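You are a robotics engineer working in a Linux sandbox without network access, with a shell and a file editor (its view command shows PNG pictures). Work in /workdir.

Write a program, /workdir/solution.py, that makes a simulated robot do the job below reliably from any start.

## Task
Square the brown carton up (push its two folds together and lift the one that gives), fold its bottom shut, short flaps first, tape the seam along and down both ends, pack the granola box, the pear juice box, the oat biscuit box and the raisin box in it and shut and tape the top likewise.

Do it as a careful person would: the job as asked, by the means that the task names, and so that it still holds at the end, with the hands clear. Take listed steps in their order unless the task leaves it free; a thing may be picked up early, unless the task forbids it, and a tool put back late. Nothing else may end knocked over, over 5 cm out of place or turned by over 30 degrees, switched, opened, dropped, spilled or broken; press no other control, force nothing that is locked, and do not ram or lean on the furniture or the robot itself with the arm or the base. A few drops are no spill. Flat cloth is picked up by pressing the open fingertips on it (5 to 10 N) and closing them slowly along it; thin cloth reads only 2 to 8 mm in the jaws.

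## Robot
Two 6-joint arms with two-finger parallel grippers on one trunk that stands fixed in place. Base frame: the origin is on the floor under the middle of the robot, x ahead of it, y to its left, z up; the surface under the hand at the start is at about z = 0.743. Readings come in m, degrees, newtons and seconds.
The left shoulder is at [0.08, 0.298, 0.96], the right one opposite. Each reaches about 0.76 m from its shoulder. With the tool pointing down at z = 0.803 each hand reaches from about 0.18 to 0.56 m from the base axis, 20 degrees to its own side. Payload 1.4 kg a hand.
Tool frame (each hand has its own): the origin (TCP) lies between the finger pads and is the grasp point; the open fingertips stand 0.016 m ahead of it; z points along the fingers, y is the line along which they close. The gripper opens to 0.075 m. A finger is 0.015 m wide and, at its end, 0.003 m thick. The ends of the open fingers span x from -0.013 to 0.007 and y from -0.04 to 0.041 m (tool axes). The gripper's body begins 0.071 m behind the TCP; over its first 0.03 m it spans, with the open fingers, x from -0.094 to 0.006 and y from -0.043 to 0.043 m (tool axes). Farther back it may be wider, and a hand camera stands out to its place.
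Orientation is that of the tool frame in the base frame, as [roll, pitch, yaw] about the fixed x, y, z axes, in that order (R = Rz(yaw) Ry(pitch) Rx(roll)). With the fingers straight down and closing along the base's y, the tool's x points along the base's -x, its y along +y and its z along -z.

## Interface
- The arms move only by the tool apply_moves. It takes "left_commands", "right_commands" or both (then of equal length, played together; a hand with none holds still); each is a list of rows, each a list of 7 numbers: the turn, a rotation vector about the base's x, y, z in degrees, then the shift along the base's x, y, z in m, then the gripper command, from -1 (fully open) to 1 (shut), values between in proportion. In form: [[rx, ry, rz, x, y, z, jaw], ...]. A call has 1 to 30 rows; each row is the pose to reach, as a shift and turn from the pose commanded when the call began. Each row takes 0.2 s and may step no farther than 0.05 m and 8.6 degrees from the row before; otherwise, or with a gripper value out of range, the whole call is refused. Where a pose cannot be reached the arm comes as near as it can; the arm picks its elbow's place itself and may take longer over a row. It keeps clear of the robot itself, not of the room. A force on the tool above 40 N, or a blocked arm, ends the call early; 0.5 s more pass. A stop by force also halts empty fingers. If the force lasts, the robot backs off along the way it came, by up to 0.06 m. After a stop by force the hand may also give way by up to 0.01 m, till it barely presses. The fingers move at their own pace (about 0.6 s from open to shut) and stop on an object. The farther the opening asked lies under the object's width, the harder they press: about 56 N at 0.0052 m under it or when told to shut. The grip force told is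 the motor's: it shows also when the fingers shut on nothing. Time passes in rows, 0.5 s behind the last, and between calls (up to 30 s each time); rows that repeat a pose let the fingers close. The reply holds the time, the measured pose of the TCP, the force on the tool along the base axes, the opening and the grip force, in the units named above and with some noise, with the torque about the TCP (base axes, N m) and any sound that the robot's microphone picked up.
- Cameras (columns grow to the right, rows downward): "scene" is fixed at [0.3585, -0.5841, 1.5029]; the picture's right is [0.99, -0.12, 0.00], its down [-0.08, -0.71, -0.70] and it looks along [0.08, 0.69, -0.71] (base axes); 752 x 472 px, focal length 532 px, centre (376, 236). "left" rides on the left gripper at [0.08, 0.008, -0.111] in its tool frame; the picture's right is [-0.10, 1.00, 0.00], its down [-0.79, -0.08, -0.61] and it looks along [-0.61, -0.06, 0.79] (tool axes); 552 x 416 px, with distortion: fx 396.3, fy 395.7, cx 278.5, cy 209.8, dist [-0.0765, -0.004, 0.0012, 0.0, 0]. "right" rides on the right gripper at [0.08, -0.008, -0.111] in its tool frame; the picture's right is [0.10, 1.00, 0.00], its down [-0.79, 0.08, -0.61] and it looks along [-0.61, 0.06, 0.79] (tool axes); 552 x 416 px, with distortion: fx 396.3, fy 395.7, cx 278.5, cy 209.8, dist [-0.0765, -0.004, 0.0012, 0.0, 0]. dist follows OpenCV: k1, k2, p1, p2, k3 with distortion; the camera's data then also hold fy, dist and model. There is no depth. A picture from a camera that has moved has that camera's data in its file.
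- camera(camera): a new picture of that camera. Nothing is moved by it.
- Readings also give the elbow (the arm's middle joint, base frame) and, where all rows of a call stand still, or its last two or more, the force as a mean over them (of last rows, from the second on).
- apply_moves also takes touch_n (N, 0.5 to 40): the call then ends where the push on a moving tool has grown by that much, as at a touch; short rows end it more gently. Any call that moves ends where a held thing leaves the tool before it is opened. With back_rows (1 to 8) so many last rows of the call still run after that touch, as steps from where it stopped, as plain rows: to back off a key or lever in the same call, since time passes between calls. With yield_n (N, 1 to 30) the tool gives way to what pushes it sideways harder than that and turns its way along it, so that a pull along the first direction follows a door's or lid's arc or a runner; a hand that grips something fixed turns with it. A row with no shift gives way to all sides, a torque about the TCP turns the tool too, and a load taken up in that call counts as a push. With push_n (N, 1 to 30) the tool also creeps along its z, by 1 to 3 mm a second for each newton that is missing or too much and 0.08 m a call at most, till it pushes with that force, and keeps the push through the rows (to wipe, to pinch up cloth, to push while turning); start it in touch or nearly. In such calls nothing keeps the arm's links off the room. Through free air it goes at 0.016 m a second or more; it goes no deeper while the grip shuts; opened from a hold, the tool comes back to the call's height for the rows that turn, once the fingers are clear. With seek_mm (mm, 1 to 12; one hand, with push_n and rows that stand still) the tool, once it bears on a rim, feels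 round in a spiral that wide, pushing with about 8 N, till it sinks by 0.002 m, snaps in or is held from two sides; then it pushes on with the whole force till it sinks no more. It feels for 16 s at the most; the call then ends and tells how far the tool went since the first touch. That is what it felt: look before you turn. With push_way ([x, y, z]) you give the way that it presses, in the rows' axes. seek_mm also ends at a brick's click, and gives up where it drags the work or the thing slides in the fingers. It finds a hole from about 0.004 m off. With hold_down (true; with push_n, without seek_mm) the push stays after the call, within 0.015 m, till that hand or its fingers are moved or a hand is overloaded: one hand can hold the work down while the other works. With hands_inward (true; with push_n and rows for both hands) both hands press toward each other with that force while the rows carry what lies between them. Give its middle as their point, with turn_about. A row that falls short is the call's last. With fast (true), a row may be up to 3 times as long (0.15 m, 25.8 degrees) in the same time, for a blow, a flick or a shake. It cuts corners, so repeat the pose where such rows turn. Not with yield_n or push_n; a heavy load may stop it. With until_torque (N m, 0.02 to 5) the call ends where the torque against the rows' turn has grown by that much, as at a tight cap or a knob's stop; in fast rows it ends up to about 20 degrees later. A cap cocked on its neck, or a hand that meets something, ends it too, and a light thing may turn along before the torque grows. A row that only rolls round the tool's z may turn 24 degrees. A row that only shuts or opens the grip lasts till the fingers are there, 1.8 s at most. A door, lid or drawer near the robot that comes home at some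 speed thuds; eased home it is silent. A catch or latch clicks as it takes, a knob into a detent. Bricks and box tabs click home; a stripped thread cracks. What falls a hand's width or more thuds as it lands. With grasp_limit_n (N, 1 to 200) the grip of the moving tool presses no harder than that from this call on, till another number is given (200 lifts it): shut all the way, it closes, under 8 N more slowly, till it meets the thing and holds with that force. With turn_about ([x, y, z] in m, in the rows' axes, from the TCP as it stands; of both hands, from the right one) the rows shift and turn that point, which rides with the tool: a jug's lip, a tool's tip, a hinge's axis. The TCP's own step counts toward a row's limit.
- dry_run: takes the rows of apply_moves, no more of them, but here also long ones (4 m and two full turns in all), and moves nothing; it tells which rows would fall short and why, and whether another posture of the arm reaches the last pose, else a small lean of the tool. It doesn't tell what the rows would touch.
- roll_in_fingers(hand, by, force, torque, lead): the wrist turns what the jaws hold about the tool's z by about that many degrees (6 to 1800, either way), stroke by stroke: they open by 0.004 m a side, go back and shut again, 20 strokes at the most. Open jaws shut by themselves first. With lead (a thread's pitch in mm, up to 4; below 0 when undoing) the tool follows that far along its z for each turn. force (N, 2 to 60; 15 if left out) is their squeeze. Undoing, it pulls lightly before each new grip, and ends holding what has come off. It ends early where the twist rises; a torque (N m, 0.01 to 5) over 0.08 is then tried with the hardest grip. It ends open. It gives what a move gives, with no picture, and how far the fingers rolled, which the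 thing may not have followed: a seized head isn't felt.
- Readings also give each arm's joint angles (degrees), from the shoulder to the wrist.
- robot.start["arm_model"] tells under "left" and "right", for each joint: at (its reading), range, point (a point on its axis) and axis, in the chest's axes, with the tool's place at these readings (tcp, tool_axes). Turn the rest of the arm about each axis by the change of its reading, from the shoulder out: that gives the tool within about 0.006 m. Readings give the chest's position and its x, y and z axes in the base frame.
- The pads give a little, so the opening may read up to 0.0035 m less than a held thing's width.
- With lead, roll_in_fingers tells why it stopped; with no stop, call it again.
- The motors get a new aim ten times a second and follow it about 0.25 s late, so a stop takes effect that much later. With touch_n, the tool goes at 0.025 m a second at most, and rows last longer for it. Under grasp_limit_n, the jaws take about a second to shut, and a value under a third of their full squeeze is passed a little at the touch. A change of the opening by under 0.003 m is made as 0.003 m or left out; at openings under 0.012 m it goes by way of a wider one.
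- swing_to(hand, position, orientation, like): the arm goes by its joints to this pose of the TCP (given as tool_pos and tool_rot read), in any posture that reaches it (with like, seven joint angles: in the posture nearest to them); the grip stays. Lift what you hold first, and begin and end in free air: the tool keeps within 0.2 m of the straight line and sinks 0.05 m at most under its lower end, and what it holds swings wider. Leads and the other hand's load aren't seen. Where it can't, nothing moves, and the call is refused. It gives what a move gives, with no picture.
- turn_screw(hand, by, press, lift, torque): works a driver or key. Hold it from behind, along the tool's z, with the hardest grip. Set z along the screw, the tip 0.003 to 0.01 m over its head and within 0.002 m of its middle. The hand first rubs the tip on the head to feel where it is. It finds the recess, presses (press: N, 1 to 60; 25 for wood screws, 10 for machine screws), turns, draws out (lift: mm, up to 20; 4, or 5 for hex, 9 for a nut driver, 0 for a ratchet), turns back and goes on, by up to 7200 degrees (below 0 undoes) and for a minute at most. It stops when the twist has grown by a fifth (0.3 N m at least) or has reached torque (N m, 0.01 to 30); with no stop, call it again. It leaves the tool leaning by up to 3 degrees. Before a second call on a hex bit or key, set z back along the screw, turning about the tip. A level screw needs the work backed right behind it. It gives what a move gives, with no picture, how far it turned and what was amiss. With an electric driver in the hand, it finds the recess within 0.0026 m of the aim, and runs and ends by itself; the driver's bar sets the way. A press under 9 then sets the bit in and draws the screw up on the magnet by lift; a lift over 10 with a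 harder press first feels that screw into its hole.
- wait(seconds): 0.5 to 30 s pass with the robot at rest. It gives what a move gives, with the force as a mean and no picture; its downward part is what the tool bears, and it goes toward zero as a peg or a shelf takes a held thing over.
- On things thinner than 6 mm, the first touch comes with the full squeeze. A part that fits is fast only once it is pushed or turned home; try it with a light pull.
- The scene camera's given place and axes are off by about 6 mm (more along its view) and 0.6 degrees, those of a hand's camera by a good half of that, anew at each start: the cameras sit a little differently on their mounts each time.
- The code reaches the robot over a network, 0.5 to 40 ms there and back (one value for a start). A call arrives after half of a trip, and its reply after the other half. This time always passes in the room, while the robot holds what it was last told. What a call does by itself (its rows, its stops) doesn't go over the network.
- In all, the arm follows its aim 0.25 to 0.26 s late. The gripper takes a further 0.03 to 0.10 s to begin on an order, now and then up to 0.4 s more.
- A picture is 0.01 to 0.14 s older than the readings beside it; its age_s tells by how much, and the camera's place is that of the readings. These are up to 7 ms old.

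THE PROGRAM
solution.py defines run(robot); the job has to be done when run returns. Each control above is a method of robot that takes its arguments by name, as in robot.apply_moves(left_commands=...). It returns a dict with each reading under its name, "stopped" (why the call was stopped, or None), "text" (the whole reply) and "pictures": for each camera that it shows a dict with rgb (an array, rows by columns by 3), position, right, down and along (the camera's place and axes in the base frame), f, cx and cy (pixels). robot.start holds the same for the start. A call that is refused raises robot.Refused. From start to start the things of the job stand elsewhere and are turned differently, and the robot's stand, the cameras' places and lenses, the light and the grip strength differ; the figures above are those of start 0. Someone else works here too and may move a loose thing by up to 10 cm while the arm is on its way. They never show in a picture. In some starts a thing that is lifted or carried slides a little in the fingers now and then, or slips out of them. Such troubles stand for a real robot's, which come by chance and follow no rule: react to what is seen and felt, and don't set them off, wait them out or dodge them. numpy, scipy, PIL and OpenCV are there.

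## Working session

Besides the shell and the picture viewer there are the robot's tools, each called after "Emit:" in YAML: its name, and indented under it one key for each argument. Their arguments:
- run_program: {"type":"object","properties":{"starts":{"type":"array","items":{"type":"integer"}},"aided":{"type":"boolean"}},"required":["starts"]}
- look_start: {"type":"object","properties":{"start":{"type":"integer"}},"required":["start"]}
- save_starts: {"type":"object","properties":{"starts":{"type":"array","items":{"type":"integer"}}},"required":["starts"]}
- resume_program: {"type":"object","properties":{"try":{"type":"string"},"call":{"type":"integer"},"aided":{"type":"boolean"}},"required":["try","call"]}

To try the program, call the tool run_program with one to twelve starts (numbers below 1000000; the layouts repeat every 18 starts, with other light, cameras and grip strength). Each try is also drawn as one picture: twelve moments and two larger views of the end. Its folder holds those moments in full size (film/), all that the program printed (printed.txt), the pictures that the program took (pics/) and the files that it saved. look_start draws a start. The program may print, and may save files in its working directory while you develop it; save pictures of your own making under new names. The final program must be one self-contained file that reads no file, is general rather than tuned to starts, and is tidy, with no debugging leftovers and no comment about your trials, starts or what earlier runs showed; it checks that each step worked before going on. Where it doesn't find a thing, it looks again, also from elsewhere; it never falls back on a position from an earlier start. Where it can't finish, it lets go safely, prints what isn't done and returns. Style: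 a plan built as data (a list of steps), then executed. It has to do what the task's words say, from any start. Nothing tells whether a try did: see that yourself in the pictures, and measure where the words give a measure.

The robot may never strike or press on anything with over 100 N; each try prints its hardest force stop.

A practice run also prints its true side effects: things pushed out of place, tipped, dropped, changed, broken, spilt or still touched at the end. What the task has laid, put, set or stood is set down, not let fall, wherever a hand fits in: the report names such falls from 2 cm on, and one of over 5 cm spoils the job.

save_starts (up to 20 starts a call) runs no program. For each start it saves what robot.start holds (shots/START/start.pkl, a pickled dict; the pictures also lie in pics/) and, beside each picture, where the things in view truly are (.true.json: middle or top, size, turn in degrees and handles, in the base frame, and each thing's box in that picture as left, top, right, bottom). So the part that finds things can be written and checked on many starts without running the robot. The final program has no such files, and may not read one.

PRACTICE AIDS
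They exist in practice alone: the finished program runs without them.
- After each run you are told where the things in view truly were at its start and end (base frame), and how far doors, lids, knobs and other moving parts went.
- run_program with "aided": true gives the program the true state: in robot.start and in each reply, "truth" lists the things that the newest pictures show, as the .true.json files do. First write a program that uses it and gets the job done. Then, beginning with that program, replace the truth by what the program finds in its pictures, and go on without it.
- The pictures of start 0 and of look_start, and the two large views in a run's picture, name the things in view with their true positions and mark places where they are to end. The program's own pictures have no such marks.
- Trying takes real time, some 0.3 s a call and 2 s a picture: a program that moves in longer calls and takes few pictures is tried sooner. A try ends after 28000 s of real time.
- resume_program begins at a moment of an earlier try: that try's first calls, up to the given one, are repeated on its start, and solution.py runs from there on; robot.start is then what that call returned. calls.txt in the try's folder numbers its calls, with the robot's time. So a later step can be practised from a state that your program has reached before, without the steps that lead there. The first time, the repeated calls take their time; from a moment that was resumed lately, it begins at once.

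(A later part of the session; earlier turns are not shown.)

```bash
cd /workdir && wc -l src/*.py && ls runs | tail -12
```

```text
   118 src/a_geometry.py
   357 src/b_arm.py
   193 src/c_view.py
   267 src/d_things.py
   110 src/e_carton.py
   148 src/f_bench.py
   102 src/g_shift.py
   170 src/h_square.py
   183 src/i_fold.py
   118 src/j_handle.py
   219 src/k_tape.py
   101 src/l_boxes.py
    63 src/m_station.py
   136 src/n_pack.py
    91 src/y_plan.py
  2376 total
089_start11
089_start12
089_start16
089_start3
089_start4
089_start6
090_start11
090_start12
090_start16
090_start3
090_start4
090_start6
```

```bash
cd /workdir && cat src/a_*.py src/b_*.py
```

```text
import contextlib
import copy
import functools
import itertools
import math
import re
from dataclasses import dataclass, field, replace

import cv2
import numpy as np
from scipy import linalg, optimize
from scipy.spatial.transform import Rotation


class Failed(Exception):
    """A step did not work."""


# ---------------------------------------------------------------- geometry
# Lengths are in metres, angles in degrees. Most functions also take whole arrays of candidates.

def vec(*values):
    return np.stack(np.broadcast_arrays(*values), axis=-1).astype(float)


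ZERO, EX, EY, UP = vec(0, 0, 0), vec(1, 0, 0), vec(0, 1, 0), vec(0, 0, 1)
LEVEL = EX + EY


def norm(v):
    return np.linalg.norm(v, axis=-1)


def unit(v):
    return v / np.linalg.norm(v, axis=-1, keepdims=True)


def sin(degrees):
    return np.sin(np.radians(degrees))


def cos(degrees):
    return np.cos(np.radians(degrees))


def angle_of(x, y):
    return np.degrees(np.arctan2(y, x))


def heading(v):
    return angle_of(v[..., 0], v[..., 1])


def direction(degrees):
    return vec(cos(degrees), sin(degrees), 0)


def wrap(degrees, period=360):
    return (degrees + period / 2) % period - period / 2


def about_axis(i, degrees):
    c, s, j, k = cos(degrees), sin(degrees), (i + 1) % 3, (i + 2) % 3
    R = np.zeros(np.shape(c) + (3, 3))
    R[..., i, i], R[..., j, j], R[..., k, k], R[..., k, j], R[..., j, k] = 1, c, c, s, -s
    return R


def Rx(degrees):
    return about_axis(0, degrees)


def Ry(degrees):
    return about_axis(1, degrees)


def Rz(degrees):
    return about_axis(2, degrees)


def slant(azimuth, dip, roll=0):
    """The axes of a tool that points along an azimuth and dips below the horizon."""
    return Rz(azimuth) @ Ry(90 + dip) @ Rz(roll)


def turned(R, v):
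    return (R @ v[..., None])[..., 0]


def from_rotvec(degrees):
    return Rotation.from_rotvec(degrees, degrees=True).as_matrix()


def to_rotvec(R):
    return Rotation.from_matrix(R).as_rotvec(degrees=True)


def combinations(*choices):
    """One flat array for each list of choices, together covering all combinations."""
    return [axis.ravel().astype(float) for axis in np.meshgrid(*choices)]


@dataclass
class Block:
    """A cuboid: its middle, its axes and its edge lengths."""
    centre: np.ndarray
    R: np.ndarray
    size: np.ndarray
    touchable: bool = False       # whether the fingers are meant to come right up to it

    def distance(self, points):
        d = np.abs((points - self.centre) @ self.R) - self.size / 2
        return norm(np.maximum(d, 0)) + np.minimum(d.max(axis=-1), 0)


def distance_to(blocks, points):
    return np.min([block.distance(points) for block in blocks], axis=0, initial=1.0)


# ---------------------------------------------------------------- the arms

SIDE = {'left': 1.0, 'right': -1.0}
OTHER = {'left': 'right', 'right': 'left'}
ARM_BASE = {hand: vec(0.06, 0.3 * side, 0.96) for hand, side in SIDE.items()}
UPPER_ARM, FOREARM, FOREARM_BEND, WRIST = 0.264, 0.2523, 13.76, 0.074
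WRIST_TO_TCP = vec(0.044, 0, 0.1665)
Q_MIN, Q_MAX = vec(-148, -88, 20, -88, -88, -118), vec(173, 118, 175, 88, 88, 118)
SWEEP = vec(8, 7, 6, 4, 3, 2) / 1000               # about how far the hand goes per degree of a joint
STIFFNESS = vec(80, 80, 80, 10, 10, 10)            # N m per radian
FULL_OPENING = 0.075
TIP = vec(-0.003, 0, 0.016)                        # between the fingertips, in the tool frame
CAMERA = vec(0.08, 0, -0.111)
TRUNK = Block(vec(-0.05, 0, 0.766), np.eye(3), vec(0.422, 0.866, 0.222))


def joint_places(hand, q):
    """Shoulder, elbow, both wrist joints and the tool's axes for joint angles q."""
    azimuth, lift, bend, flex, yaw, roll = np.moveaxis(q, -1, 0)
    pitch = lift + bend + flex
    pitches = vec(90, lift, lift + bend - FOREARM_BEND, pitch)[..., None]
    links = (sin(pitches) * direction(azimuth)[..., None, :] + cos(pitches) * UP)
    places = ARM_BASE[hand] + np.cumsum(links * [[0.02], [UPPER_ARM], [FOREARM], [WRIST]], axis=-2)
    return *np.moveaxis(places, -2, 0), Rz(azimuth) @ Ry(pitch) @ Rx(yaw) @ Rz(roll)


def forward(hand, q):
    *_, knuckle, R = joint_places(hand, q)
    return knuckle + R @ WRIST_TO_TCP, R


def inverse(hand, p, R):
    """Joint angles for a tool pose, and how many degrees they stay inside their range."""
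    c = p - R @ WRIST_TO_TCP - ARM_BASE[hand]
    azimuth = heading(c)
    M = Rz(-azimuth) @ R
    yaw = -np.degrees(np.arcsin(np.clip(M[..., 1, 2], -1, 1)))
    pitch = (angle_of(M[..., 2, 2], M[..., 0, 2]) + 30) % 360 - 30
    out, up = norm(c * LEVEL) - 0.02 - WRIST * sin(pitch), c[..., 2] - WRIST * cos(pitch)
    span = np.hypot(out, up)
    bend = np.degrees(np.arccos(np.clip((span ** 2 - UPPER_ARM ** 2 - FOREARM ** 2) / (2 * UPPER_ARM * FOREARM), -1, 1)))
    shoulder = angle_of(up, out) - angle_of(UPPER_ARM + FOREARM * cos(bend), FOREARM * sin(bend))
    elbow = bend + FOREARM_BEND
    q = vec(azimuth, shoulder, elbow, pitch - shoulder - elbow, yaw, angle_of(M[..., 1, 1], M[..., 1, 0]))
    return q, np.minimum(np.minimum(q - Q_MIN, Q_MAX - q).min(axis=-1), (UPPER_ARM + FOREARM - span) * 600)


def lean_for(hand, q, force, point):
    """How far the soft joints must be aimed past q to exert a force at a point of the tool."""
    shoulder, elbow, wrist, knuckle, R = joint_places(hand, q)
    at = knuckle + R @ (WRIST_TO_TCP + point)
    across = Rz(q[0])[:, 1]
    axes = np.array([UP, across, across, across, R @ Rz(-q[5])[:, 0], R[:, 2]])
    places = np.array([ARM_BASE[hand], shoulder, elbow, wrist, knuckle, knuckle])
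    return np.degrees(np.cross(axes, at - places) @ force / STIFFNESS)


def friction(q):
    """The degrees by which each joint trails; the shoulder trails more as the arm reaches out."""
    return vec(0.35, 0.88 + 0.95 * sin(q[1]), 0.95, 0.75, 0.6, 0.5)


def hand_balls(opening):
    """Balls that cover the hand and its camera: x, y, z in the tool frame, radius, and leeway for touching."""
    half = opening / 2
    paired = np.array([(-0.003, half + 0.001, 0.009, 0.007, 0.03), (-0.010, half + 0.003, -0.012, 0.012, 0.014),
                       (-0.020, 0.7 * half + 0.008, -0.038, 0.020, 0.007),
                       (-0.016, 0.021, -0.082, 0.024, 0), (-0.071, 0.021, -0.086, 0.024, 0)])
    single = [(-0.044, 0, -0.125, 0.036, 0), (0.082, 0, -0.122, 0.027, 0), (0.03, 0, -0.13, 0.014, 0)]
    return np.vstack([paired, paired * (1, -1, 1, 1, 1), single])


@dataclass
class Aim:
    """Where a point of the tool is to be, how the tool is turned and what force it exerts there."""
    p: np.ndarray
    R: np.ndarray
    force: np.ndarray = field(default_factory=ZERO.copy)
    point: np.ndarray = field(default_factory=TIP.copy)

    @property
    def tcp(self):
        return self.p - self.R @ self.point

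    def __getitem__(self, index):
        return replace(self, p=self.p[index] if self.p.ndim > 1 else self.p,
                       R=self.R[index] if self.R.ndim > 2 else self.R)

    def shifted(self, by, force=ZERO):
        return replace(self, p=self.p + by, force=force)

    def toward(self, goal, share):
        start = self.tcp + self.R @ goal.point
        return Aim(start + (goal.p - start) * share, from_rotvec(to_rotvec(goal.R @ self.R.T) * share) @ self.R,
                   self.force + (goal.force - self.force) * share, goal.point)

    def rows_to(self, goal, step, turn):
        shift, angle = norm(goal.p - self.tcp - self.R @ goal.point), norm(to_rotvec(goal.R @ self.R.T))
        return max(1, math.ceil(max(shift / step, angle / turn, norm(goal.force - self.force) / 4) - 1e-6))


class Arm:
    """What is known of one arm: its aim, its last command and what it carries."""

    def __init__(self, hand):
        self.hand = hand
        self.opening = FULL_OPENING
        self.twist = np.eye(3)                     # from the tool's axes as read to the real ones
        self.aim = self.q = self.command = self.drag = self.trim = None
        self.weight = self.weight_at = self.load_balls = None
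        self.carry()

    def start_from(self, p, R):
        self.command, self.aim = Aim(p, R, point=ZERO), Aim(p, R @ self.twist, point=ZERO)
        self.q = inverse(self.hand, p, R)[0]
        self.drag, self.trim = np.zeros(6), np.zeros(6)

    def carry(self, weight=0.0, weight_at=ZERO, balls=()):
        self.weight, self.weight_at, self.load_balls = weight, weight_at, np.reshape(balls, (-1, 5))

    def balls(self, q, opening=None):
        """Centres, radii and leeways of the balls that cover the hand, its load and, last, the arm's links."""
        tool = np.vstack([hand_balls(self.opening if opening is None else opening), self.load_balls])
        shoulder, elbow, wrist, knuckle, R = joint_places(self.hand, q)
        motor = knuckle - 0.068 * (R @ Rz(-q[..., 5]))[..., 0]
        links = [motor, knuckle, *(wrist + (elbow - wrist) * k for k in (0, 0.25, 0.5, 0.75, 1)),
                 *(elbow + (shoulder - elbow) * k for k in (0.3, 0.6))]
        on_tool = knuckle[..., None, :] + (tool[:, :3] @ self.twist.T + WRIST_TO_TCP) @ np.swapaxes(R, -1, -2)
        return (np.concatenate([on_tool, np.stack(links, axis=-2)], axis=-2),
                np.r_[tool[:, 3], 0.04, 0.04, 0.045, 0.04, 0.04, 0.052, 0.07, 0.045, 0.045], np.r_[tool[:, 4], np.zeros(9)])

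    def joints(self, aim):
        return inverse(self.hand, aim.tcp, aim.R @ self.twist.T)

    def aim_at(self, q):
        p, R = forward(self.hand, q)
        return Aim(p, R @ self.twist, point=ZERO)

    def solve(self, aim):
        """Joint angles for an aim; at the end of the arm's reach the tool may lean a little."""
        def miss(angles):
            got = self.aim_at(angles)
            return np.r_[(got.p + got.R @ aim.point - aim.p) / 0.004, to_rotvec(got.R @ aim.R.T) / 15]

        q, slack = self.joints(aim)
        if slack < 2:
            low, high = Q_MIN + vec(2, 2, 12, 2, 2, 2), Q_MAX - 2
            q = optimize.least_squares(miss, np.clip(q, low + 0.01, high - 0.01), bounds=(low, high), max_nfev=20).x
            if norm(miss(q)) > 1:
                raise Failed(f'the {self.hand} hand cannot reach {aim.p.round(3)}')
        return q

    def commands(self, path, joints):
        """Poses to command so that the soft, sticky joints follow a path of aims."""
        result = []
        for aim, q, ahead in zip(path, joints, joints[1:] + joints[-1:]):
            self.drag = np.clip(self.drag + 6 * (q - self.q), -friction(q), friction(q))
            self.aim, self.q = aim, q
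            lean = lean_for(self.hand, q, aim.force, aim.point) + lean_for(self.hand, q, self.weight * UP, self.weight_at)
            lead = (ahead - q) * (0, 0, 0, 0.6, 0.6, 0.6)
            target = np.clip(q + self.drag + self.trim + lean + lead, Q_MIN + 1, Q_MAX - 1)
            result.append(Aim(*forward(self.hand, target), point=ZERO))
        return result


class Robot:
    """Moves both arms along lines, with forces, and round obstacles."""

    def __init__(self, api):
        self.api = api
        self.reply = api.start
        self.heard = ''
        self.random = np.random.default_rng(0)
        self.arms = {hand: Arm(hand) for hand in SIDE}
        for hand, arm in self.arms.items():
            arm.start_from(*self.reading(hand))

    def reading(self, hand):
        R = Rotation.from_euler('xyz', self.reply[hand + '_tool_rot'], degrees=True).as_matrix()
        return vec(*self.reply[hand + '_tool_pos']), R

    def place(self, hand):
        """Where the aimed point of a tool has got to."""
        (p, R), arm = self.reading(hand), self.arms[hand]
        return p + R @ arm.twist @ arm.aim.point

    def aim(self, hand):
        return self.arms[hand].aim

    def opening(self, hand):
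        return self.reply[hand + '_opening']

    def picture(self, camera):
        return self.api.camera(camera=camera)['pictures'][camera]

    def play(self, paths, rest=1, **options):
        """Follow one aim a row with each hand in paths."""
        count = max(map(len, paths.values())) + rest
        paths = {hand: path + path[-1:] * (count - len(path)) for hand, path in paths.items()}
        joints = {hand: [self.arms[hand].solve(aim) for aim in path] for hand, path in paths.items()}
        ahead = {hand: self.arms[hand].commands(paths[hand], joints[hand]) for hand in paths}
        while any(ahead.values()):
            marks, rows = {hand: [self.arms[hand].command] + ahead[hand] for hand in paths}, {hand: [] for hand in paths}
            for i in range(max(map(len, ahead.values()))):
                parts = max(m[i].rows_to(m[i + 1], 0.048, 8.4) for m in marks.values())
                for hand, m in marks.items():
                    rows[hand] += [m[i].toward(m[i + 1], (k + 1) / parts) for k in range(parts)]
            done = self.send({hand: rows[hand][:30] for hand in paths}, options)
            ahead = {hand: rows[hand][done:] for hand in paths}

    def send(self, rows, options):
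        """One call to the robot; gives how many rows were played.

        It raises Failed where the arms fall short or stop, unless a flap has merely slipped from between empty jaws.
        """
        call = {}
        for hand, poses in rows.items():
            origin, jaw = self.arms[hand].command, 1 - 2 * self.arms[hand].opening / FULL_OPENING
            call[hand + '_commands'] = [np.r_[to_rotvec(pose.R @ origin.R.T), pose.p - origin.p, jaw].tolist() for pose in poses]
        self.reply = self.api.apply_moves(**call, **options)
        text, stopped = self.reply['text'], self.reply['stopped']
        self.heard += ''.join(line for line in text.splitlines() if 'heard' in line)
        slipped = re.search(r'row (\d+) \((\w+) hand\): the held thing left', stopped or '')
        if slipped and not self.arms[slipped[2]].weight:
            for hand, arm in self.arms.items():
                arm.command = Aim(*self.stay(hand), point=ZERO)
            return int(slipped[1])
        if stopped or any(float(length) > 0.012 for length in re.findall(r'short by ([\d.]+) m', text)):
            for hand, arm in self.arms.items():
                arm.start_from(*self.stay(hand))
            raise Failed(f'the arms stopped short: {stopped or "a pose was out of reach"}')
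        for hand, poses in rows.items():
            self.arms[hand].command = Aim(*self.stay(hand), point=ZERO) if f'{hand} hand out of reach' in text else poses[-1]
        return max(map(len, rows.values()))

    def stay(self, hand):
        """Make a hand's measured pose the commanded one, and give it."""
        pose = self.reading(hand)
        with contextlib.suppress(self.api.Refused):
            self.reply = self.api.swing_to(hand=hand, position=self.reply[hand + '_tool_pos'], orientation=self.reply[hand + '_tool_rot'])
        return pose

    def move(self, step=0.035, turn=7.0, rest=1, **routes):
        """Go on straight lines through one aim or a list of aims per hand; the hands keep in step."""
        routes = {hand: [self.aim(hand)] + (r if isinstance(r, list) else [r]) for hand, r in routes.items()}
        legs = max(map(len, routes.values()))
        routes = {hand: r + r[-1:] * (legs - len(r)) for hand, r in routes.items()}
        paths = {hand: [] for hand in routes}
        for i in range(legs - 1):
            count = max(r[i].rows_to(r[i + 1], step, turn) for r in routes.values())
            for hand, r in routes.items():
                paths[hand] += [r[i].toward(r[i + 1], (k + 1) / count) for k in range(count)]
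        self.play(paths, rest)

    def follow(self, stages, **pace):
        """Move through a list of stages, each with one aim per hand."""
        self.move(**pace, **{hand: [stage[hand] for stage in stages] for hand in stages[0]})

    def grip(self, limit=200, **openings):
        for hand, opening in openings.items():
            self.arms[hand].opening = opening
        self.play({hand: [self.aim(hand)] for hand in openings}, rest=3, grasp_limit_n=limit)

    def wait(self, seconds):
        self.reply = self.api.wait(seconds=seconds)

    def stiffen(self, *hands, gain=0.6):
        """From now on, make up for part of what the joints miss of their aim."""
        for hand in hands:
            arm, most = self.arms[hand], vec(2, 2, 2, 6, 6, 3)
            miss = arm.q - inverse(hand, *self.reading(hand))[0]
            arm.trim = np.clip(arm.trim + gain * miss * (miss * arm.drag > 0), -most, most)
            arm.drag = np.clip(arm.drag + 4 * miss, -friction(arm.q), friction(arm.q))

    def relax(self, *hands):
        for hand in hands:
            self.arms[hand].trim = np.zeros(6)

    def settle(self, *hands):
        """Bring tools that hang in free air right to their aims."""
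        self.stiffen(*hands, gain=0.9)
        self.play({hand: [self.aim(hand)] for hand in hands})

    def apart(self, left, right):
        """The least distance between the arms, for joint angles of both."""
        (a, a_radii, _), (b, b_radii, _) = self.arms['left'].balls(left), self.arms['right'].balls(right)
        return np.min(norm(a[..., None, :] - b[..., None, :, :]) - b_radii - a_radii[:, None], axis=(-1, -2))

    def room(self, hand, q, obstacles, other=None, opening=None, touching=False):
        """An arm's least distance from the obstacles, the robot's body and the other arm at angles `other`."""
        centres, radii, leeway = self.arms[hand].balls(q, opening)
        foot = Block(ARM_BASE[hand] - 0.03 * UP, np.eye(3), vec(0.13, 0.13, 0.16))
        gaps = [block.distance(centres) - radii + leeway * (touching and block.touchable) for block in [TRUNK, *obstacles]]
        gap = np.minimum(np.min(gaps, axis=(0, -1)), (foot.distance(centres) - radii)[..., :-6].min(axis=-1))
        return gap if other is None else np.minimum(gap, self.apart(**{hand: q, OTHER[hand]: other}) - 0.01)

    def comfort(self, hand, stages, opening=None):
        """How much room and reach candidates have to spare; a stage is (aims, obstacles[, the other arm's angles])."""
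        solved = [self.arms[hand].joints(stage[0]) for stage in stages]
        spare = np.atleast_1d(0.002 * np.min(np.broadcast_arrays(*[slack for _, slack in solved]), axis=0))
        for (q, _), (_, *around) in zip(solved, stages):
            fit = spare > 0
            q = np.broadcast_to(q, (len(spare), 6))[fit]
            spare[fit] = np.minimum(spare[fit], self.room(hand, q, *around, opening=opening, touching=True))
        return spare

    def route(self, hand, goal, obstacles, other, clearance=0.025):
        """Joint angles that lead to the goal with room to spare, by way of up to two corners."""
        start = self.arms[hand].q
        at_start, at_goal = self.room(hand, np.array([start, goal]), obstacles, other) - 0.003

        def clear(a, b):
            q = np.linspace(a, b, int(norm((b - a) * SWEEP) / 0.015) + 2)
            needed = np.minimum(at_start + 0.1 * norm((q - start) * SWEEP), at_goal + 0.1 * norm((q - goal) * SWEEP))
            return np.all(self.room(hand, q, obstacles, other) >= np.minimum(needed, clearance))

        if clear(start, goal):
            return [start, goal]
        scatter = self.random.normal(0, (0.6, 0.6, 0.7, 1, 1, 1), (1200, 6)) * np.linspace(8, 70, 1200)[:, None]
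        corners = np.clip(start + (goal - start) * self.random.uniform(size=(1200, 1)) + scatter,
                          Q_MIN + (50, 30, 18, 4, 4, 4), Q_MAX - (80, 20, 14, 4, 4, 4))
        from_start, from_goal = [], [goal]
        for q in corners[self.room(hand, corners, obstacles, other) > clearance]:
            if clear(start, q):
                from_start.append(q)
                for corner in from_goal[:8]:
                    if clear(q, corner):
                        return [start, q, corner, goal]
            elif clear(q, goal):
                from_goal.append(q)
                for corner in from_start[:8]:
                    if clear(corner, q):
                        return [start, corner, q, goal]
        if clearance < 0.01:
            raise Failed(f'the {hand} arm finds no free way')
        return self.route(hand, goal, obstacles, other, clearance - 0.01)

    def travel(self, obstacles, opening=None, pace=1.0, **goals):
        """Go to aims through free air: both hands at once where they stay apart, else in the order given."""
        ends, ways = {hand: arm.q for hand, arm in self.arms.items()}, {}
        for hand, goal in goals.items():
            arm = self.arms[hand]
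            final = arm.opening if opening is None else opening
            arm.opening, ends[hand] = max(arm.opening, final), arm.solve(goal)
            corners = self.route(hand, ends[hand], obstacles, ends[OTHER[hand]])
            arm.opening = final
            counts = np.ceil(np.max(np.abs(np.diff(corners, axis=0)) / (5, 6, 7, 7, 7, 8), axis=1) / pace).astype(int)
            ways[hand] = np.vstack([np.linspace(a, b, n, endpoint=False) for a, b, n in zip(corners, corners[1:], counts)]
                                   + [ends[hand]])
        self.relax(*goals)
        rows = np.arange(max(map(len, ways.values())))
        at_once = len(ways) < 2 or self.apart(**{h: q[np.minimum(rows, len(q) - 1)] for h, q in ways.items()}).min() > 0.04
        paths = {hand: [self.arms[hand].aim_at(q) for q in way[1:-1]] + [goals[hand]] for hand, way in ways.items()}
        for group in [paths] if at_once else [{hand: path} for hand, path in paths.items()]:
            self.play(group)
```

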